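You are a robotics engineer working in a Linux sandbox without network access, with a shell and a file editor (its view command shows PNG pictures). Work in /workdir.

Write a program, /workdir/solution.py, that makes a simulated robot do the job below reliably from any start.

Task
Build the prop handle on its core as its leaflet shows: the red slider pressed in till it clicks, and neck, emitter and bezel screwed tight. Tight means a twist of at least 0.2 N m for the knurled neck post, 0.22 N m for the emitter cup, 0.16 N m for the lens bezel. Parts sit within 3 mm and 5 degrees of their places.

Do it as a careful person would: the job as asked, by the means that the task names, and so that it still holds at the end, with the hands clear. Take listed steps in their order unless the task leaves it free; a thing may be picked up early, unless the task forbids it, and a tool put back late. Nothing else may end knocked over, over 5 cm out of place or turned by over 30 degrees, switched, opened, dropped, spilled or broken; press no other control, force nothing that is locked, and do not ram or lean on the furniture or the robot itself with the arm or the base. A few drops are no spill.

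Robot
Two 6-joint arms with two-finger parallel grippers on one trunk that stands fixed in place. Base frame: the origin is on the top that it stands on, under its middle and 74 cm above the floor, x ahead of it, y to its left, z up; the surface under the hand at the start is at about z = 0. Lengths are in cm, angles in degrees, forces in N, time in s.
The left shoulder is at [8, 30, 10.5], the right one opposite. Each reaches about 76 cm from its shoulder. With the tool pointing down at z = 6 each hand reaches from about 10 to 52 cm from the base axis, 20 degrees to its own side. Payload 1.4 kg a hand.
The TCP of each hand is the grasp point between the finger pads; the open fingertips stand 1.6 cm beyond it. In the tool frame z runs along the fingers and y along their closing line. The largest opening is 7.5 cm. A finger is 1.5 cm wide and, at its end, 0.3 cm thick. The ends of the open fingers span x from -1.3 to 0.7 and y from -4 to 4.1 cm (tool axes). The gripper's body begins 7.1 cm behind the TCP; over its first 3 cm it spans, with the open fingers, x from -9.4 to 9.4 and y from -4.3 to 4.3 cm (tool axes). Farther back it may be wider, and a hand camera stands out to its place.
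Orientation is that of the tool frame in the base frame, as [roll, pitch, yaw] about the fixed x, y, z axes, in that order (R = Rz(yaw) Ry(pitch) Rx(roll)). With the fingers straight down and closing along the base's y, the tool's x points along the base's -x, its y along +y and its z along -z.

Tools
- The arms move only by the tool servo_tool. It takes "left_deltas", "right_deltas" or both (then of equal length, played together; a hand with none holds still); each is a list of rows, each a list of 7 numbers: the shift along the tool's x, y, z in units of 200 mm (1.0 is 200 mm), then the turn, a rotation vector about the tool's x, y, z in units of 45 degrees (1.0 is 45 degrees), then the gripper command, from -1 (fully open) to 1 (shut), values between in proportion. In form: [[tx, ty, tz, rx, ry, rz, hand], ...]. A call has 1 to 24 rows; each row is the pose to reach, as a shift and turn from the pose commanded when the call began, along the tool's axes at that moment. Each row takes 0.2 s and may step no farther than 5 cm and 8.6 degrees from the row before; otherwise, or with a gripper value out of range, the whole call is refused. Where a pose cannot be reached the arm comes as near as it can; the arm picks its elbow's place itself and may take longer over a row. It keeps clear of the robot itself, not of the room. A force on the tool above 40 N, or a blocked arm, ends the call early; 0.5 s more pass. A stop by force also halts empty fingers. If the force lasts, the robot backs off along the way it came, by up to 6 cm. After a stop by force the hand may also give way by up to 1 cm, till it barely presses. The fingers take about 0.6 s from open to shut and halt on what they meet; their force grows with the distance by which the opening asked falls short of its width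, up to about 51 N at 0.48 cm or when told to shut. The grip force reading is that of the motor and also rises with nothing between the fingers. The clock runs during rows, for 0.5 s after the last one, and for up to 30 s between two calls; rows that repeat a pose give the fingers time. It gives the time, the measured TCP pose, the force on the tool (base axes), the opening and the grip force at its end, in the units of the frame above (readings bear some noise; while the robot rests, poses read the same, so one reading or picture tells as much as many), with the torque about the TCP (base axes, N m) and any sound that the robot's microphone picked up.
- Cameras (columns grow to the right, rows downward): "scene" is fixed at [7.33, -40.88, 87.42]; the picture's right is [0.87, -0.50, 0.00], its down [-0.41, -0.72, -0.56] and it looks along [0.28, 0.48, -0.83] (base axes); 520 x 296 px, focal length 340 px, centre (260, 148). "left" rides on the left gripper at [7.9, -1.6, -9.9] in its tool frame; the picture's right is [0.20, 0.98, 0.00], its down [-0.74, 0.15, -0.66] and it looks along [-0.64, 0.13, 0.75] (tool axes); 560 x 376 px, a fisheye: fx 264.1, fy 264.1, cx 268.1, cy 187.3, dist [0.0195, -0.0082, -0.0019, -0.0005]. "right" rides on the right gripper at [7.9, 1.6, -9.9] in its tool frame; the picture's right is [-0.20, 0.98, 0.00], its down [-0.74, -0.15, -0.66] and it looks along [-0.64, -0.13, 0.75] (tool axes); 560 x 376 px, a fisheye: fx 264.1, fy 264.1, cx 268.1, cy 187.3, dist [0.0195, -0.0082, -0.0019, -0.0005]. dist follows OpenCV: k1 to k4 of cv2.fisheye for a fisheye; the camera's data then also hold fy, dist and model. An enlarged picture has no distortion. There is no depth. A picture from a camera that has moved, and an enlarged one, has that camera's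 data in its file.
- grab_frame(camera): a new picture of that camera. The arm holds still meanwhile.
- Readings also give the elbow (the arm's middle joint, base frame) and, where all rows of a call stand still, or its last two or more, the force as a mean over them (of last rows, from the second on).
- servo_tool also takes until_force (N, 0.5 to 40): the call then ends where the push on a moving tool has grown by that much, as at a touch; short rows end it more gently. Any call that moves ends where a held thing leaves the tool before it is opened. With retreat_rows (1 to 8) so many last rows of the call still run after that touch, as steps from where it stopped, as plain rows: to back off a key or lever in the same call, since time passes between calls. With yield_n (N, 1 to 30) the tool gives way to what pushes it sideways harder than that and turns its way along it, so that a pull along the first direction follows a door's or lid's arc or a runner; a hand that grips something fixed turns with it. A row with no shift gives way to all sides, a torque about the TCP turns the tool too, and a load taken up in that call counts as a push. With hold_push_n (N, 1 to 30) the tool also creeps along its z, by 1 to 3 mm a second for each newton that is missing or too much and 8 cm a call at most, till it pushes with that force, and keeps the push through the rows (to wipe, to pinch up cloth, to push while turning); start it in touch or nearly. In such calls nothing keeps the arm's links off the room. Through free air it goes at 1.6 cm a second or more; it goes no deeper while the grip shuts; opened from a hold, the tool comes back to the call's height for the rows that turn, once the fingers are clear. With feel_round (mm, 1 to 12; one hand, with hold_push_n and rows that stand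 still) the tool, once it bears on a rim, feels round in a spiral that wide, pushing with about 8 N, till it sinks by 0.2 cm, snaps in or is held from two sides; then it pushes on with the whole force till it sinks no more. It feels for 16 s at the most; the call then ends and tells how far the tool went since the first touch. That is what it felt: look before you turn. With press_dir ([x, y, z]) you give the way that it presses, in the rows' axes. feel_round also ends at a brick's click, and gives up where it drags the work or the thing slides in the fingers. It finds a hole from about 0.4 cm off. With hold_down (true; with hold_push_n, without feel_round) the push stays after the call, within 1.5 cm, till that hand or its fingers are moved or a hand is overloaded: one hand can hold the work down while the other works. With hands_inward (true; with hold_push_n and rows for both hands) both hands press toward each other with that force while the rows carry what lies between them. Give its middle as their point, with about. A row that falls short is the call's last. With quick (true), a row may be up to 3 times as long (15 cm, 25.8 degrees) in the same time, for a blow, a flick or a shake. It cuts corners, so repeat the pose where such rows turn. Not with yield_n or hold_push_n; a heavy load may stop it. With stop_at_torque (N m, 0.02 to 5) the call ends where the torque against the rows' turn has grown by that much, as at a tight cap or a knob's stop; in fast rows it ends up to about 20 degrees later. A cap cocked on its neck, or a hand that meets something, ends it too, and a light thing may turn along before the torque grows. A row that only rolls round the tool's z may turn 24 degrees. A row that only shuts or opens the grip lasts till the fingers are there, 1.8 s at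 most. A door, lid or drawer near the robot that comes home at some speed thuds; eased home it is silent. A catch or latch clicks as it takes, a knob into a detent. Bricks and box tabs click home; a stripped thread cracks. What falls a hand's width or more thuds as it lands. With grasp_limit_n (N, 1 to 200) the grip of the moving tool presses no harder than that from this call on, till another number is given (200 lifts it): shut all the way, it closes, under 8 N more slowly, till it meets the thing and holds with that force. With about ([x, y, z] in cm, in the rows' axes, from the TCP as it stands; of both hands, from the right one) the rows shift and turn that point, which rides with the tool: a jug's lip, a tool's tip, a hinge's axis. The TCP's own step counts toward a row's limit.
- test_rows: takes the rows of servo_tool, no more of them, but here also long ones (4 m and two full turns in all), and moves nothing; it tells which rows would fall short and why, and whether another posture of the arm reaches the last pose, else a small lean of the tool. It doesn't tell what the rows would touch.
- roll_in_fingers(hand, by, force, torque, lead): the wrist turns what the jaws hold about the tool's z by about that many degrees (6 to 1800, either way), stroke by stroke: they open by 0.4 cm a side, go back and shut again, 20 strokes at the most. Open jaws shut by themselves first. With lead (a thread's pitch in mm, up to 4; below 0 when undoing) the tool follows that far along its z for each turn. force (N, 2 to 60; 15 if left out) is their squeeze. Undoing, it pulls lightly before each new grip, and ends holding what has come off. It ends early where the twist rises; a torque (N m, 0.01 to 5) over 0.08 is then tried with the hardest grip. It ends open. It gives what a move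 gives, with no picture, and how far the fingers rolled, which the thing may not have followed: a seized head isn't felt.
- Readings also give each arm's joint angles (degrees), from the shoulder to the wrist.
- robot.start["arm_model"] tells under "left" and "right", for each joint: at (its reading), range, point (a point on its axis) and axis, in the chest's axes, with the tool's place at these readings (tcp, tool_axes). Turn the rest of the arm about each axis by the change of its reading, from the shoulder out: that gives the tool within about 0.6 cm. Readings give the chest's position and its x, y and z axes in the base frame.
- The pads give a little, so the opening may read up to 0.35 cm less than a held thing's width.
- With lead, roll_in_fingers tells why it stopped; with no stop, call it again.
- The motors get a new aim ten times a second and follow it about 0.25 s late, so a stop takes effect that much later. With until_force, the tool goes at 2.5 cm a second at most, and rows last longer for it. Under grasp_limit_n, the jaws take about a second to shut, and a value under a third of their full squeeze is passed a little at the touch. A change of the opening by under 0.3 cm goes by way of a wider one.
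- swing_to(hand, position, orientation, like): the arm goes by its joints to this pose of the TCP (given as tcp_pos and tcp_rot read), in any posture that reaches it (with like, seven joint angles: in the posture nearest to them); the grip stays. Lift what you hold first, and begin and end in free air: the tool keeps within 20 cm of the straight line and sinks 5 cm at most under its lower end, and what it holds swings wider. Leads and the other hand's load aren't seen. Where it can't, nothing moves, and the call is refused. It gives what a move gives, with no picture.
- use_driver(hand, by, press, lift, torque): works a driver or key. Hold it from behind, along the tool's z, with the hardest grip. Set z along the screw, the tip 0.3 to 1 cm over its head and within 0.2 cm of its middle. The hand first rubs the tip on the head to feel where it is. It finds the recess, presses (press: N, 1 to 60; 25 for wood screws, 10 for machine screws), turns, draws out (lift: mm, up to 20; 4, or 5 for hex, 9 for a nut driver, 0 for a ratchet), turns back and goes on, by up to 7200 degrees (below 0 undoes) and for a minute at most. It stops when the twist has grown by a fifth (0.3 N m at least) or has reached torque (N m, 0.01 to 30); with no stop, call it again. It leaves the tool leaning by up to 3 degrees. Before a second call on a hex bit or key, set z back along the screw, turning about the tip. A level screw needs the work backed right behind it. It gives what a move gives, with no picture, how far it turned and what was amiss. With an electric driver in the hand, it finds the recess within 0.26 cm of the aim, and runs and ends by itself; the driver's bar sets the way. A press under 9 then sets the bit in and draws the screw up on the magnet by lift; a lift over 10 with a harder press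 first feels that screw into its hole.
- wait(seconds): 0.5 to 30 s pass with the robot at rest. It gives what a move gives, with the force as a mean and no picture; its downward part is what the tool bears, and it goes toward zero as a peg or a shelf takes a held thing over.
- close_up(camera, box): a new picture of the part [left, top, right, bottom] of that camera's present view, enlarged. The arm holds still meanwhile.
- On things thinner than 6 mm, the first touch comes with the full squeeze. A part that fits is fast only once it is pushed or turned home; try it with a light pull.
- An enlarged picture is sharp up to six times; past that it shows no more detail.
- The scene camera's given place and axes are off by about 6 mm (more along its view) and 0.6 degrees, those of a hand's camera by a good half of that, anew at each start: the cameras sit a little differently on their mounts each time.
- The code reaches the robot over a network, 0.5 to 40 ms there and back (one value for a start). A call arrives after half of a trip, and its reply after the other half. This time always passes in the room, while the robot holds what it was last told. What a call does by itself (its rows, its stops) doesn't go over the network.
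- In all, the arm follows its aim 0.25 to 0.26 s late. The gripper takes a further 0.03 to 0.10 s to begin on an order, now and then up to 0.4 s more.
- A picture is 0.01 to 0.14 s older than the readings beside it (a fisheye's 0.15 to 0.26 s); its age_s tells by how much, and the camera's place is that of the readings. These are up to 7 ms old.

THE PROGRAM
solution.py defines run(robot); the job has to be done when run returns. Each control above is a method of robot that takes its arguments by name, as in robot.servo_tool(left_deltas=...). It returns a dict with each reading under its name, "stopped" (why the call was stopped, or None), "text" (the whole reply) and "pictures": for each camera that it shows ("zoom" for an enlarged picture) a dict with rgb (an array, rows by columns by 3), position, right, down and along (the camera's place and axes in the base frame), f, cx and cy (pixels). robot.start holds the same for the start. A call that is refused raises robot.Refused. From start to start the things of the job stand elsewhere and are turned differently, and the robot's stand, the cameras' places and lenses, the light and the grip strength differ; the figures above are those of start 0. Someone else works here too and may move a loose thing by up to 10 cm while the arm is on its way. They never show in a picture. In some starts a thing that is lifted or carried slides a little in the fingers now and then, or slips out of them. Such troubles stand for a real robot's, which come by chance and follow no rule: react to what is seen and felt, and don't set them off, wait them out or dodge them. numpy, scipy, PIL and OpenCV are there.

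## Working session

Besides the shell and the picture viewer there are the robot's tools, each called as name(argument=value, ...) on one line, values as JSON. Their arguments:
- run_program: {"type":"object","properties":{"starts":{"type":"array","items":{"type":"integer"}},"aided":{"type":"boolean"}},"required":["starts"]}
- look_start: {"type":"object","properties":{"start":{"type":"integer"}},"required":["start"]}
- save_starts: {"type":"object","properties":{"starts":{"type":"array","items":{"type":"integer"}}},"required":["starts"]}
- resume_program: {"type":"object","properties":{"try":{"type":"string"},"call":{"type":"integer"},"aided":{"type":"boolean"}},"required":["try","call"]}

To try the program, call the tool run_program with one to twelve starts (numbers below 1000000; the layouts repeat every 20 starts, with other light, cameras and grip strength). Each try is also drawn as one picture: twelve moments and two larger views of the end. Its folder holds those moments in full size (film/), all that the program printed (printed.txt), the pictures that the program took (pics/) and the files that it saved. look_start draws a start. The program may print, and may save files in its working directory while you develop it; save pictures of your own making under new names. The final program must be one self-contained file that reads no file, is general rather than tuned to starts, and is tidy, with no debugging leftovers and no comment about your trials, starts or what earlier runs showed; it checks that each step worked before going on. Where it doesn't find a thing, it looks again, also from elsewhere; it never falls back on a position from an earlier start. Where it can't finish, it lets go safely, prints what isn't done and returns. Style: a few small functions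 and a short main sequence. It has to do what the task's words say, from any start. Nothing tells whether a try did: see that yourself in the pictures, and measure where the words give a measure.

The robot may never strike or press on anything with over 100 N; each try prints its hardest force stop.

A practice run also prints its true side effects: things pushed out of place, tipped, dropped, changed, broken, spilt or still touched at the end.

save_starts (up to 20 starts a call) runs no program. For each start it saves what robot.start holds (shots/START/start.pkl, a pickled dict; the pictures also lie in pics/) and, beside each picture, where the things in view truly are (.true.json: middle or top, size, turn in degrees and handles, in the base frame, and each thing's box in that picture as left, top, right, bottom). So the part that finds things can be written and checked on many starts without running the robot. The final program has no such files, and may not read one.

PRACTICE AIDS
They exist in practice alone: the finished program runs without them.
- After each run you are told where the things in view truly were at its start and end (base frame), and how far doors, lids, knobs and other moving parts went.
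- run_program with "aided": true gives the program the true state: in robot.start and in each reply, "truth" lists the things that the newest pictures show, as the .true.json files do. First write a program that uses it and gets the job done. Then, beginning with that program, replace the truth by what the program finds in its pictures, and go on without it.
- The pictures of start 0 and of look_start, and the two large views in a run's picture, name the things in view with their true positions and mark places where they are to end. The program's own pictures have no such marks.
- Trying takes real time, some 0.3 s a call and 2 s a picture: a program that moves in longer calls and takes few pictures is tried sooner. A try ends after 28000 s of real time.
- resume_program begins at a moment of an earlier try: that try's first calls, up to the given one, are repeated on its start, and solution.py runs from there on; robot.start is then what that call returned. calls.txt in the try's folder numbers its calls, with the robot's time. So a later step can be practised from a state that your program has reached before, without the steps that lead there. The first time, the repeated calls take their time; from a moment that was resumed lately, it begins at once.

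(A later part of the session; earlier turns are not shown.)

```bash
cd /workdir && wc -l src/*.py && cat src/a_geom.py src/c_arm.py
```

```text
  233 src/a_geom.py
  194 src/b_vision.py
  270 src/c_arm.py
  285 src/d_kit.py
  154 src/e_plan.py
  456 src/f_job.py
 1592 total
"""Builds the prop handle on its core, as its leaflet shows.

The hands' cameras are fitted to the kit, which also calibrates the arms. Every part is then measured in
the fingers against its seat, from two sides, before it goes on. Units: cm, degrees, N (twists: radians).
"""
import copy
from functools import lru_cache
from itertools import product

import cv2
import numpy as np
from numpy.lib.stride_tricks import sliding_window_view
from scipy.spatial import ConvexHull
from scipy.spatial.distance import cdist
from scipy.spatial.transform import Rotation

UP = np.array([0., 0., 1.])


class Trouble(Exception):
    """A step has not worked."""


# ---------------------------------------------------------------- poses

def unit(v):
    return v / (np.linalg.norm(v, axis=-1, keepdims=True) + 1e-12)


def rotv(v):
    return Rotation.from_rotvec(v).as_matrix()


def rot(axis, degrees):
    """Rotation about the x (0), y (1) or z (2) axis."""
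    c, s, i, j = np.cos(np.radians(degrees)), np.sin(np.radians(degrees)), (axis + 1) % 3, (axis + 2) % 3
    R = np.eye(3)
    R[i, i], R[i, j], R[j, i], R[j, j] = c, -s, s, c
    return R


def pose(p=(0, 0, 0), R=np.eye(3)):
    T = np.eye(4)
    T[:3, :3], T[:3, 3] = R, p
    return T


def inv(T):
    return pose(-T[:3, 3] @ T[:3, :3], T[:3, :3].T)


def apply(T, points):
    return np.asarray(points, float) @ T[:3, :3].T + T[:3, 3]


def raised(T, dz):
    return pose(dz * UP) @ T


def twist(x, origin):
    """The motion that turns by x[3:] about origin and shifts by x[:3]."""
    R = rotv(x[3:])
    return pose(origin + x[:3] - R @ origin, R)


def twist_between(A, B, origin=None):
    """The twist about origin (A's own, if none is given) that carries pose A to pose B."""
    D, origin = B @ inv(A), A[:3, 3] if origin is None else origin
    return np.r_[apply(D, origin) - origin, Rotation.from_matrix(D[:3, :3]).as_rotvec()]


def angle(u, v):
    return np.degrees(np.arccos(np.clip(unit(u) @ unit(v), -1, 1)))


def wrapped(degrees):
    return (degrees + 180) % 360 - 180


def heading_of(T):
    """How far a pose is turned about the upright."""
    return np.degrees(np.arctan2(-T[0, 1], T[1, 1]))


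def spread(shift, turn):
    """Covariance of a twist, from standard deviations in cm and degrees."""
    return np.diag(np.r_[np.ones(3) * shift, np.ones(3) * np.radians(turn)] ** 2 + 1e-10)


# ---------------------------------------------------------------- shapes

class Lathe:
    """A solid of revolution about z. Its profile of (radius, height) runs from the foot outward and up."""
    CELL = .02

    def __init__(self, *profile):
        self.profile = np.array(profile, float)
        self.steps = np.diff(self.profile, axis=0)
        self.lengths, self.normals = np.linalg.norm(self.steps, axis=1), unit(self.steps)[:, ::-1] * [1, -1]
        self.radius, self.top = self.profile.max(0)
        self.foot = self.profile[:, 1].min()
        self.middle, self.extent = (self.foot + self.top) / 2 * UP, np.hypot(self.radius, (self.top - self.foot) / 2)
        cells = np.round((self.profile - [0, self.foot - .1]) / self.CELL).astype(np.int32)
        self.mask = cv2.erode(cv2.fillPoly(np.zeros(cells.max(0)[::-1] + 6, np.uint8), [cells], 1), np.ones((3, 3)))

    def edges(self, eye, step, fine):
        """Points (step apart) and tangents of the rims and flanks, without details smaller than fine."""
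        points, tangents = [np.zeros((0, 3))], [np.zeros((0, 3))]
        for i, (r, z) in enumerate(self.profile[1:-1]):
            a = np.linspace(0, 2 * np.pi, max(8, int(2 * np.pi * r / step)), endpoint=False)
            out = np.c_[np.cos(a), np.sin(a)]
            facing = np.c_[out @ eye[:2] - r, np.full(len(a), eye[2] - z)] @ self.normals[i:i + 2].T > 0
            crease = self.lengths[i + 1] > fine and self.normals[i] @ self.normals[i + 1] < .8
            out = out[facing.any(1) if crease else facing[:, 0] != facing[:, 1]]
            points.append(np.c_[r * out, np.full(len(out), z)])
            tangents.append(np.c_[-out[:, 1], out[:, 0], np.zeros(len(out))])
        for i in np.flatnonzero((self.normals[:, 0] > .1) & (self.lengths > fine)):
            (r, z), (nr, nz), n = self.profile[i], self.normals[i], max(1, int(self.lengths[i] / step))
            cosine = (nr * r + nz * (z - eye[2])) / (nr * np.hypot(*eye[:2]) + 1e-9)
            rz = np.linspace(*self.profile[i:i + 2], 2 * n + 1)[1::2]
            for sign in (-1, 1) if abs(cosine) < 1 else ():
                a = np.arctan2(eye[1], eye[0]) + sign * np.arccos(cosine)
                points.append(np.c_[rz[:, 0] * np.cos(a), rz[:, 0] * np.sin(a), rz[:, 1]])
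                tangents.append(np.tile([-nz * np.cos(a), -nz * np.sin(a), nr], (n, 1)))
        return np.concatenate(points), np.concatenate(tangents)

    def hides(self, points, eye):
        d = unit(eye - points)
        a, b = (d[:, :2] ** 2).sum(1) + 1e-9, (points[:, :2] * d[:, :2]).sum(1)
        root = np.sqrt(np.maximum(b * b - a * ((points[:, :2] ** 2).sum(1) - self.radius ** 2), 0))
        ends = np.sort(([self.foot, self.top] - points[:, 2:]) / (d[:, 2:] + 1e-9), axis=1)
        near = np.maximum(np.maximum((-b - root) / a, ends[:, 0]), .05)
        far = np.minimum(np.minimum((-b + root) / a, ends[:, 1]), np.linalg.norm(eye - points, axis=1))
        hidden = far > near
        q = points[hidden, None] + d[hidden, None] * np.linspace(near[hidden], far[hidden], 24).T[..., None]
        hidden[hidden] = self.holds(q).any(1)
        return hidden

    def holds(self, points):
        cells = np.stack([points[..., 2] - self.foot + .1, np.hypot(points[..., 0], points[..., 1])], -1) / self.CELL
        cells = np.clip(np.round(cells).astype(int), 0, np.array(self.mask.shape) - 1)
        return self.mask[cells[..., 0], cells[..., 1]] > 0

    def distance(self, points):
        offsets = np.c_[np.hypot(points[:, 0], points[:, 1]), points[:, 2]][:, None] - self.profile[:-1]
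        along = ((offsets * self.steps).sum(2) / self.lengths ** 2).clip(0, 1)
        return np.linalg.norm(offsets - along[..., None] * self.steps, axis=2).min(1) * np.where(self.holds(points), -1, 1)


class Hull:
    """The convex solid round some corners. A hollow one only shows its edges and hides nothing."""

    def __init__(self, corners, hollow=False):
        self.corners, self.hollow = np.array(corners, float), hollow
        hull = ConvexHull(self.corners)
        self.planes, self.top = hull.equations, self.corners[:, 2].max()
        self.middle = self.corners.mean(0)
        self.extent = np.linalg.norm(self.corners - self.middle, axis=1).max()
        self.creases = [(f, g, np.delete(hull.simplices[f], k)) for f, others in enumerate(hull.neighbors)
                        for k, g in enumerate(others) if f < g and self.planes[f, :3] @ self.planes[g, :3] < .9999]

    def edges(self, eye, step, fine):
        points, tangents = [np.zeros((0, 3))], [np.zeros((0, 3))]
        facing = self.planes[:, :3] @ eye + self.planes[:, 3] > 0
        for f, g, ends in self.creases:
            if facing[f] != facing[g] or facing[f] and self.planes[f, :3] @ self.planes[g, :3] < .6:
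                a, b = self.corners[ends]
                n = max(1, int(np.linalg.norm(b - a) / step))
                points.append(np.linspace(a, b, 2 * n + 1)[1::2])
                tangents.append(np.tile(unit(b - a), (n, 1)))
        return np.concatenate(points), np.concatenate(tangents)

    def hides(self, points, eye):
        depth = -(points @ self.planes[:, :3].T + self.planes[:, 3]) - .01
        rate = (eye - points) @ self.planes[:, :3].T + 1e-12
        near = np.where(rate < 0, depth / rate, 0).max(1).clip(0)
        return (np.where(rate > 0, depth / rate, 1).min(1).clip(None, 1) > near) & (not self.hollow)

    def distance(self, points):
        return (points @ self.planes[:, :3].T + self.planes[:, 3]).max(-1)


def block(xs, ys, zs, hollow=False):
    return Hull([(x, y, z) for x in xs for y in ys for z in zs], hollow)


class Body:
    """Some shapes at a pose."""
    loose = False  # true of a part that has no peg or rest to hold it

    def __init__(self, name, shapes, T):
        self.name, self.shapes, self.T, self.height = name, shapes, T, max(shape.top for shape in shapes)

    @property
    def p(self):
        return self.T[:3, 3]

    @property
    def middle(self):
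        return apply(self.T, self.height / 2 * UP)

    @property
    def tilt(self):
        return angle(self.T[:3, 2], UP)

    def at(self, T):
        return Body(self.name, self.shapes, T)

    def clearance(self, spheres, limit):
        """The least distance from spheres (rows of x, y, z, radius), if it is under limit."""
        local = (spheres[:, :3] - self.p) @ self.T[:3, :3]
        for shape in self.shapes:
            near = np.linalg.norm(local - shape.middle, axis=1) - spheres[:, 3] < shape.extent + limit
            if near.any():
                limit = min(limit, (shape.distance(local[near]) - spheres[near, 3]).min())
        return limit


class Spheres:
    """An obstacle made of spheres."""

    def __init__(self, spheres):
        self.spheres, self.T, self.shapes = spheres, np.eye(4), [self]

    def hides(self, points, eye):
        offsets = self.spheres[:, :3] - eye
        along = np.clip(unit(points - eye) @ offsets.T, 0, np.linalg.norm(points - eye, axis=1)[:, None])
        return ((offsets ** 2).sum(1) - along ** 2 < self.spheres[:, 3] ** 2).any(1)

    def clearance(self, spheres, limit):
        return min(limit, (cdist(spheres[:, :3], self.spheres[:, :3]) - spheres[:, 3:] - self.spheres[:, 3]).min())


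# ---------------------------------------------------------------- the arms

LIMITS = np.array([[-148, -88, 2, -88, 2, -118], [173, 118, 175, 88, 178, 118]], float)
SHOULDER, UPPER_ARM, FOREARM, WRIST, HAND = (6, 30, 10.5), 26.4, (24.5, 0, 6), 7.39, (4.4, 0, 16.64)
MASSES, STIFFNESS = np.array([1.5, 1., .45, .4, .7]), np.radians([80, 80, 80, 20, 10, 10])  # kg; N m a degree
OPEN = 7.5


def leaning(heading, lean):
    """The hand's orientation with its fingers leaning away from straight down, toward heading."""
    return rot(2, heading) @ rot(1, 180 - lean)


def forward(q, side):
    """The TCP's pose, and a point and the axis of each joint."""
    turret = rot(2, -side * q[0])
    base = np.array(SHOULDER) * [1, side, 1]
    shoulder = base + turret @ [2, 0, 0]
    elbow = shoulder + turret @ rot(1, q[1]) @ [0, 0, UPPER_ARM]
    knuckle = elbow + turret @ rot(1, q[1] + q[2] - 90) @ FOREARM
    pitched = turret @ rot(1, q[1] + q[2] + q[3] - 90)
    wrist = knuckle + pitched @ [WRIST, 0, 0]
    R = pitched @ rot(2, side * (q[4] - 90)) @ rot(0, -side * q[5]) @ rot(1, 90)
    axes = [-side * UP, turret[:, 1], turret[:, 1], turret[:, 1], side * pitched[:, 2], -side * R[:, 2]]
    return pose(wrist + R @ HAND, R), np.array([base, shoulder, elbow, knuckle, wrist, wrist]), np.array(axes)


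def inverse(T, side):
    """The joint angles for a pose of the TCP; where the arm is too short, it is stretched toward it."""
    w = T[:3, 3] - T[:3, :3] @ HAND - np.array(SHOULDER) * [1, side, 1]
    azimuth = np.degrees(np.arctan2(w[1], w[0]))
    R = rot(2, -azimuth) @ T[:3, :3]
    pitch = wrapped(np.degrees(np.arctan2(-R[2, 2], R[0, 2])) - 90) + 90
    yaw = np.degrees(np.arcsin(np.clip(R[1, 2], -1, 1)))
    roll = (rot(1, pitch) @ rot(2, yaw)).T @ R[:, 1]
    x, _, z = rot(2, -azimuth) @ w - [2, 0, 0] - rot(1, pitch) @ [WRIST, 0, 0]
    forearm = np.linalg.norm(FOREARM)
    bend = np.arccos(np.clip((x * x + z * z - UPPER_ARM ** 2 - forearm ** 2) / (2 * UPPER_ARM * forearm), -1, 1))
    q2 = np.degrees(np.arctan2(x, z) - np.arctan2(forearm * np.sin(bend), UPPER_ARM + forearm * np.cos(bend)))
    q3 = np.degrees(bend + np.arctan2(FOREARM[2], FOREARM[0]))
    return np.array([-side * azimuth, q2, q3, pitch - q2 - q3 + 90, 90 + side * yaw,
                     -side * np.degrees(np.arctan2(roll[2], roll[1]))])


def gravity(q, side):
    """The torque of the arm's weight on each joint."""
    T, points, axes = forward(q, side)
    masses = [*(points[1:4] + points[2:5]) / 2, points[4] + 2 * T[:3, 2], apply(T, [-3.5, 0, -9])]
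    levers = (np.array(masses)[None] - points[:, None]) * (np.triu(np.ones((6, 5)), -1) * MASSES)[..., None]
    return -.0981 * (np.cross(levers.sum(1), UP) * axes).sum(1)


class Calibration:
    """A Kalman filter on how an arm differs from its readings.

    Its state: each joint's offset, sag under load and play, the camera's seat, and the kit's place from the arm.
    """
    MEAN = np.r_[np.zeros(6), 0, .05, .1, .55, .65, .3, .1, .07, .07, .07, .04, .04, np.zeros(12)]
    SIGMA = np.r_[1.5, 2, 2, 2, 2, 2.5, .001, .03, .04, .15, .3, .1, np.full(6, .04),
                  .35, .35, .35, np.radians([.35, .35, .35]), 1.2, 1.2, .2, np.radians([.2, .5, .01])]
    REST = np.array([.06, .06, .06, .12, .12, .15])

    def __init__(self, side, lens):
        self.side, self.lens, self.x, self.C = side, lens, self.MEAN.copy(), np.diag(self.SIGMA ** 2)

    def error(self, q, play, x):
        return x[:6] + x[6:12] * gravity(q, self.side) - x[12:18] * play

    def stand(self, x):
        return twist(x[24:], np.array(SHOULDER) * [1, self.side, 1])

    def tool(self, q, play, x=None):
        x = self.x if x is None else x
        return self.stand(x) @ forward(q + self.error(q, play, x), self.side)[0]

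    def seat(self, x=None):
        """The camera's displacement on the hand."""
        return twist((self.x if x is None else x)[18:24], self.lens)

    def aim(self, T, play):
        """The joint angles to ask for, so that the TCP truly comes to T."""
        q = inverse(inv(self.stand(self.x)) @ T, self.side)
        return q - self.error(q - self.x[:6], play, self.x)

    def camera_errors(self, q, play):
        """How the camera's twist depends on the state, and the covariance of what the state leaves unexplained."""
        def camera(x):
            return self.tool(q, play, x) @ self.seat(x) @ pose(self.lens)
        here = camera(self.x)
        J = np.array([twist_between(here, camera(self.x + 1e-4 * e)) / 1e-4 for e in np.eye(len(self.x))]).T
        return J, J[:, :6] * self.REST ** 2 @ J[:, :6].T + spread(.04, .08)

    def learn(self, J, rest, fit):
        """Takes in a fit of bodies to a view: the camera is off by the opposite twist."""
        self.x, self.C = fit.update(self.x, self.C, -J, rest)


@lru_cache(None)
def finger(sign):
    """A finger's shapes, with the tip of its pad at y = 0: a thin wedge and the rib behind it."""
    wedge = [(.66, 0, 1.6), (-.65, 0, 1.6), (.66, .29, 1.6), (-.65, .29, 1.6),
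             (.66, .23, -6), (-6.9, .23, -6), (.66, 1.6, -6), (-6.9, .6, -6)]
    rib = [(.66, .04, .6), (-1.3, .04, .6), (.66, .23, -6), (-6.5, .23, -6), (.66, 2.77, -6), (-6.5, 2.3, -6)]
    return [Hull(np.array(corners) * [1, sign, 1]) for corners in (wedge, rib)]


@lru_cache(None)
def hand_spheres(side):
    """Spheres (x, y, z, radius) that cover the shut hand, and how far each moves with the opening."""
    rows = [(x, y, -8, 2.3, 0) for x in (-1.3, -4.4, -7.4) for y in (-2.6, 0, 2.6)] + [(-4.4, 0, z, 3.6, 0) for z in (-12, -16.6)]
    rows += [(7.9, -1.6 * side, -9.9, 1.9, 0)] + [(x, -.2 * x * side, -11.5 + .15 * x, 1.3, 0) for x in (1, 3, 5)]
    for z in (1.6, 1.1, .5, -.2, -1, -2, -3.3, -4.6, -6):
        back = (1.6 - z) / 7.6
        for x in np.linspace(.66, -.65 - 6.25 * back, 3 + int(4 * back)):
            for y in (.23 * back, max(.29 + 1.31 * back, .29 - .414 * z)):
                rows += [(x, sign * y, z, .3 * back, sign / 2) for sign in (-1, 1)]
    return np.array(rows)


class Arm:
    """One arm. Poses are true ones, in the frame of the kit as the cameras see it."""

    def __init__(self, robot, name):
        self.robot, self.name, self.side = robot, name, 1 if name == 'left' else -1
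        self.opening, self.play, self.load, self.watching, self.clicked = OPEN, np.zeros(6), None, None, False
        self.read(robot.start)
        self.commanded = self.reading
        self.fisheye = View(robot.start['pictures'][name])
        self.mount = inv(self.reading) @ self.fisheye.T
        self.model = Calibration(self.side, self.mount[:3, 3])

    def read(self, reply):
        R = Rotation.from_euler('xyz', reply[self.name + '_tcp_rot'], degrees=True).as_matrix()
        self.reading = pose(reply[self.name + '_tcp_pos'], R)
        self.q, self.gap = inverse(self.reading, self.side), reply[self.name + '_finger_gap']
        self.force, self.moment = np.array(reply[self.name + '_contact_force']), np.array(reply[self.name + '_moment'])

    @property
    def T(self):
        return self.model.tool(self.q, self.play)

    @property
    def target(self):
        return self.model.tool(inverse(self.commanded, self.side), self.play)

    def room(self, T):
        """How many degrees the joint that is nearest to a limit has left at this pose."""
        q = self.model.aim(T, 0)
        return min((q - LIMITS[0]).min(), (LIMITS[1] - q).min(), q[2] - 25)

    def spheres(self, T, gap, load=None):
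        """Spheres that cover upper arm (5), forearm (6), wrist and hand at a pose, and the load: a body at its pose in the hand."""
        hand, (_, joints, axes) = hand_spheres(self.side), forward(self.model.aim(T, 0), self.side)
        shoulder, elbow, knuckle, wrist = apply(self.model.stand(self.model.x), joints[1:5])
        corner = knuckle + rotv(axes[1] * np.arctan2(FOREARM[2], FOREARM[0])) @ unit(elbow - knuckle) * FOREARM[0]
        rows = [np.c_[np.linspace(shoulder, elbow, 5), (7.5, 5, 5, 5, 5.5)],
                np.c_[np.linspace(corner, knuckle, 6), (5.5, 4.5, 4.5, 4.5, 4.5, 4.5)],
                np.c_[np.linspace(knuckle, wrist, 3)[1:] + np.outer((4.5, 6), axes[4] * self.side), (3.6, 4)],
                np.c_[apply(T, hand[:, :3] + np.outer(hand[:, 4], (0, gap, 0))), hand[:, 3]]]
        rows += [[[*apply(T @ load.T, shape.middle), shape.extent]] for shape in (load.shapes[:2] if load else ())]
        return np.concatenate(rows)

    def clearance(self, T, gap, obstacles, load=None, limit=2.):
        """How far the arm keeps from the obstacles and from itself, if that is under limit."""
        upper_arm, spheres = np.split(self.spheres(T, gap, load), [4])
        limit = Spheres(upper_arm - [0, 0, 0, 1.3]).clearance(spheres[7:], limit)
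        for obstacle in obstacles:
            limit = obstacle.clearance(spheres, limit)
            if limit < -.5:
                break
        return limit

    def servo(self, commands, free=True, **options):
        """Plays poses as the motors read them. In free air, the next move makes up for what this one fell short."""
        for first in range(0, len(commands), 24):
            batch = commands[first:first + 24]
            steps = [twist_between(np.eye(4), inv(self.commanded) @ T) for T in batch]
            rows = [[*map(float, x[:3] / 20), *map(float, np.degrees(x[3:]) / 45), 1 - 2 * self.opening / OPEN] for x in steps]
            try:
                reply = self.robot.servo_tool(**{self.name + '_deltas': rows}, **options)
            except self.robot.Refused as refusal:
                raise Trouble(f'a move of the {self.name} arm was refused: {refusal}')
            reply['stopped'] = reply['stopped'] or ('out of reach' if 'out of reach' in reply['text'] else None)
            before = self.q
            self.read(reply)
            self.clicked |= any(sound in reply['text'].partition('heard:')[2] for sound in ('click', 'snap'))
            for change in np.diff([before, *([self.q] if reply['stopped'] else [inverse(T, self.side) for T in batch])], axis=0):
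                self.play = np.clip(self.play + change / .7, -1, 1)
            self.commanded = self.reading if reply['stopped'] else batch[-1]
            if reply['stopped']:
                break
        if free:
            self.commanded = twist(.6 * twist_between(self.commanded, self.reading), self.commanded[:3, 3]) @ self.commanded
        return reply

    def command(self, T):
        return forward(self.model.aim(T, self.play), self.side)[0]

    def follow(self, poses, step=4., turn=7., rest=0, **options):
        """Moves through poses along straight lines, in rows of at most step cm and turn degrees."""
        commands, here = [], self.target
        for T in poses:
            x = twist_between(here, T)
            n = int(np.ceil(max(np.linalg.norm(x[:3]) / step, np.degrees(np.linalg.norm(x[3:])) / turn, 1e-3)))
            commands += [self.command(twist(x * k / n, here[:3, 3]) @ here) for k in range(1, n + 1)]
            here = T
        return self.servo(commands + commands[-1:] * rest, **options)

    def settle(self, T, tolerance=.06):
        """Goes to a pose nearby, till the readings agree with it."""
        for _ in range(4):
            self.follow([T], step=1.5, rest=1)
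            if np.linalg.norm(self.T[:3, 3] - T[:3, 3]) < tolerance:
                break

    def press(self, T, force):
        """Presses straight down at a pose: the command lies as far off as the soft joints give way."""
        q = self.model.aim(T, self.play)
        _, points, axes = forward(q, self.side)
        torques = (np.cross(T[:3, 3] - points, -force * UP) * axes).sum(1) / 100
        self.servo([forward(q + torques * (1 / STIFFNESS + self.model.x[6:12]), self.side)[0]] * 3, free=False)

    def grip(self, opening, **options):
        self.opening = float(np.clip(opening, 0, OPEN))
        return self.servo([self.commanded], free=False, **options)

    def holds(self):
        return abs(self.gap - width_of(self.load.name, inv(self.load.T))) < .4

    def rest(self):
        """Stands still for so long that a picture shows the present pose."""
        self.servo([self.commanded] * 2, free=False)

    def fingers(self, T=None, gap=None):
        T, gap = self.T if T is None else T, self.gap if gap is None else gap
        return [Body('finger', finger(sign), T @ pose((0, sign * gap / 2, 0))) for sign in (-1, 1)]

    def look(self, point=None, radius=0.):
        """A view from the hand's camera: the whole of it, or enlarged to radius cm round a point."""
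        seated = self.T @ self.model.seat()
        if point is None:
            return View(self.robot.grab_frame(camera=self.name)['pictures'][self.name], seated @ self.mount)
        self.fisheye.T = seated @ self.mount
        half = np.clip(self.fisheye.f * np.arctan2(radius, np.linalg.norm(point - self.fisheye.eye)), 36, 180)
        middle = np.clip(self.fisheye.project(point), half, self.fisheye.size - half)
        box = [int(v) for v in (*(middle - half), *(middle + half))]
        return View(self.robot.close_up(camera=self.name, box=box)['pictures']['zoom'], seated @ self.mount)

    def register(self, view, bodies, blockers=(), enough=.4, doubt=.03):
        """Fits a view to bodies whose places are known within doubt, and learns from it. Gives the fit if it is good."""
        J, rest = self.model.camera_errors(self.q, self.play)
        rest = rest + spread(doubt, doubt)
        fit = Fit([view], bodies, view.eye, J @ self.model.C @ J.T + rest, blockers)
        if fit.score < enough:
            return None
        self.model.learn(J, rest, fit)
        view.T = inv(fit.motion) @ view.T
        return fit

    def find_fingers(self):
        """Learns the camera's seat from where it sees the open fingers."""
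        view = self.look(apply(self.T, [0, 0, 0]), 5.5)
        view.T = inv(self.T) @ view.T
        J, rest = np.eye(len(self.model.x))[18:24], spread(.02, .3)
        fit = Fit([view], self.fingers(np.eye(4)), view.eye, J @ self.model.C @ J.T)
        if fit.score > .3:
            self.model.learn(J, rest, fit)
        return fit.score > .3
```

```bash
cd /workdir && cat src/e_plan.py
```

```text
# ---------------------------------------------------------------- planning moves

PAD = 1.1  # a part is gripped so far beyond the TCP
STEP = 7.2  # five such turns lead from one flat of a part to the next


def gripping(name, heading, lean, skew):
    """The hand's pose in the frame of a part that it grips."""
    middle = ACROSS[name][0] if name in ACROSS and heading % 180 == 90 else 0
    return pose((middle, 0, GRIPS[name][0]), rot(2, heading) @ rot(0, skew) @ leaning(0, lean)) @ pose((0, 0, -PAD))


def squared(load, grasp):
    """A part in the hand as the closing fingers leave it: midway between them, and with its axis along their faces."""
    pad, axis = apply(load.T @ grasp, PAD * UP), load.T[:3, 2]
    return load.at(twist(np.r_[0, -pad[1], 0, np.cross(axis, unit(axis * [1, 0, 1]))], pad) @ load.T)


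def above(T, distance):
    """A pose of the hand from which it comes down on to T, square to its closing line."""
    return pose(distance * unit(UP - T[2, 1] * T[:3, 1])) @ T


def is_across(name, grasp):
    return name in ACROSS and abs(grasp[0, 1]) > .995


def width_of(name, grasp):
    """How wide a part is between the fingers."""
    return (ACROSS if is_across(name, grasp) else GRIPS)[name][1]


def bearing(arm, p):
    """The heading from the arm's shoulder to a point."""
    return np.degrees(np.arctan2(p[1] - SHOULDER[1] * arm.side, p[0] - SHOULDER[0]))


def fits(arm, poses, gap, obstacles, margin=.15, room=4):
    return all(arm.room(T) > room for T in poses) and all(arm.clearance(T, gap, obstacles, limit=margin) >= margin for T in poses)


def reaches(arm, kit, part, grasp):
    """Whether the open fingers can come down round a part with this grasp, and close on it alone."""
    G, width = above(part.T @ grasp, .15), width_of(part.name, grasp)
    if len(part.shapes) > 1 and isinstance(part.shapes[0], Lathe) and not is_across(part.name, grasp):
        lug = [Body('lug', [Hull(corners_of(part.name, 1))], part.T)]
        if not (fits(arm, [G], width, lug, .05) and fits(arm, [G], width + 1.6, lug, .35)):
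            return False
    others = kit.obstacles(part)
    return fits(arm, [G, above(G, 2), above(G, 4)], width + 1.6, others, .1, 2.5) and fits(arm, [G], width, others, -.1, 2.5)


def grasps(arms, kit, part, leans, skews, best_slant, whim):
    """Arms and grasps with which a part can be taken as it lies: the handiest first, give or take whim."""
    options, random = [], np.random.default_rng(whim)
    for heading, lean, skew in product(range(-180, 180, 90 if part.name == 'slider' else 9), leans, skews):
        G = part.T @ gripping(part.name, heading, lean, skew)
        tips = apply(G, list(product((-.66, .66), np.array([-.5, .5]) * (width_of(part.name, inv(part.T) @ G) + 2.2), [1.6])))
        lift, slant = max(0, *(kit.floor(tip, .2) - tip[2] for tip in tips)), angle(G[:3, 2], -UP)
        if lift < .65 and abs(G[2, 1]) < .4 and slant < 62:
            cost = 3 * abs(slant - best_slant) + 100 * (lift + abs(G[2, 1])) + 5 * abs(skew) + 25 * (heading % 36 != 18) + 15 * (heading % 2)
            for arm in arms:
                effort = abs(wrapped(heading_of(G) - bearing(arm, part.p))) - 3 * arm.side * part.p[1]
                options.append((cost + effort + 40 * whim * random.random(), arm, inv(part.T) @ above(G, lift)))
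    return ((arm, grasp) for _, arm, grasp in sorted(options, key=lambda option: option[0]) if reaches(arm, kit, part, grasp))


def seats_for(arm, kit, name, grasp, seat, entry):
    """The widest range of turns of a seat, clockwise and a STEP apart, to which an arm can bring a part with this grasp."""
    def works(turn, heights):
        way = [raised(seat @ pose(R=rot(2, turn)), dz) @ grasp for dz in heights]
        return fits(arm, way, width_of(name, grasp) + 1, kit.obstacles(), .05, 5)

    natural, entering = bearing(arm, seat[:3, 3]) - heading_of(seat @ grasp), (entry + 2.5, entry, max(entry - 1.5, 0))
    turns = [0] if name in CLOCKED else natural - STEP * np.arange(-10, 11)
    good = np.array([turn for turn in turns if works(turn, (0, THREAD) if name in SCREWED else entering)])
    good = max(np.split(good, np.flatnonzero(np.diff(good) < -1.5 * STEP) + 1), key=len)
    return [seat @ pose(R=rot(2, turn)) for turn in good] if len(good) and works(good[len(good) // 2], entering) else []


def plan(arms, kit, part, seat, entry, whim):
    """An arm and a grasp that take a part as it lies and bring it to its seat, and the seats that they reach; or None."""
    on_core, hopeless = np.linalg.norm((part.p - kit.stack[0].p)[:2]) < 1, set()
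    for arm, grasp in grasps(arms, kit, part, range(25, 65, 5), [0], 55 if on_core else 40, whim):
        kind = arm.name, *np.round(grasp[0 if part.name in CLOCKED else 2, :3], 3)
        seats = [] if kind in hopeless else seats_for(arm, kit, part.name, grasp, seat, entry)
        if len(seats) > (10 if part.name in SCREWED else 0 if part.name in CLOCKED else 3):
            return arm, grasp, seats
        hopeless.add(kind)
    return None


def placings(arm, kit, load, places, whim, anyhow=False):
    """A held part as an arm can put it down for either arm: upright, else lying with its top toward that arm, else anyhow."""
    options, grasp, random, done = [], inv(load.T), np.random.default_rng(whim), set()
    for (i, place), side in product(enumerate(places), (1, -1)):
        own, taker = (np.array(SHOULDER) * [[1, arm.side, 0], [1, side, 0]] - place * [1, 1, 0])
        strains = np.abs(np.linalg.norm([own, taker], axis=1) - 35)
        for turn, lean in product(range(-90, 91, 30), range(-45, 46, 15)) if strains.max() < 11 else ():
            R = leaning(bearing(arm, place) + turn, lean) @ load.T[:3, :3]
            tilt, cost = angle(R[:, 2], UP), .2 * abs(turn) + strains.mean() + 5 * whim * random.random()
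            if tilt < (50 if load.name in TWO_SIDED else 25) and load.name != 'slider':
                options.append((cost + tilt, (i, 0), R))
            elif abs(tilt - 90) < 20 and load.name not in TWO_SIDED:
                options.append((cost + 60 + abs(tilt - 90) + angle(R[:, 2], taker), (i, side), R))
            elif anyhow:
                options.append((cost + 300, (i, side), R))
    for _, kind, R in sorted(options, key=lambda option: option[0]):
        part = None if kind in done else resting(load.name, R, places[kind[0]])
        if part and fits(arm, [raised(part.T, dz) @ grasp for dz in (.5, 4)], width_of(load.name, grasp) + 1.2, kit.obstacles(), .1):
            done.add(kind)
            yield part


def settled(part, kit):
    """How a part that is put down a little aslant will come to rest."""
    axis = part.T[:3, 2]
    turn = np.cross(axis, np.sign(axis[2]) * UP if abs(axis[2]) > .6 else unit(axis * [1, 1, 0]))
    return resting(part.name, rotv(unit(turn) * np.arcsin(np.linalg.norm(turn))) @ part.T[:3, :3],
                   np.r_[part.middle[:2], kit.ground(part.middle)])


def hands_at(arm, corners, spacing=1.5):
    """The hand's poses on the way through some sets of joint angles."""
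    poses = []
    for a, b in zip(corners, corners[1:]):
        n = int(np.abs(b - a) @ [.8, .8, .7, .4, .3, .15] / spacing / 1.3) + 1
        poses += [arm.model.tool(q, 0) for q in np.linspace(a, b, n + 1)[1:]]
    return poses


def route(arm, goal, obstacles, load=None):
    """A way by the joints to a pose that keeps clear of the obstacles: the shortest of some random ones."""
    ends, gap, random = (arm.target, goal), max(arm.gap, arm.opening), np.random.default_rng(0)
    first, last = (arm.model.aim(T, 0) for T in ends)
    spare = [arm.clearance(T, gap, obstacles, load) - .1 for T in ends]

    def clear(T):
        need = min(1.5, *(s + .25 * np.linalg.norm((T - end)[:3, 3]) for s, end in zip(spare, ends)))
        return arm.clearance(T, gap, obstacles, load, need) >= need

    def detour(size):
        shares = np.sort(random.uniform(0, 1, random.integers(1, 3)))
        offset = size * (random.normal(size=6) * [1, .7, .7, 1, 1, .5] + [0, -1, -.3, .5, 0, 0])
        return [first, *(np.clip(first + s * (last - first) + offset, *(LIMITS + [[6], [-6]])) for s in shares), last]

    ways = [[first, last]] + [detour(size) for size in np.linspace(3, 28, 400)]
    for way in sorted(ways, key=lambda way: np.linalg.norm(np.diff(way, axis=0) * [1, 1, 1, .5, .4, .2], axis=1).sum()):
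        poses = hands_at(arm, way)
        if all(clear(T) for start in (2, 0, 1, 3) for T in poses[start::4]):
            return hands_at(arm, way, 3.)
    raise Trouble(f'the {arm.name} arm finds no free way')
```

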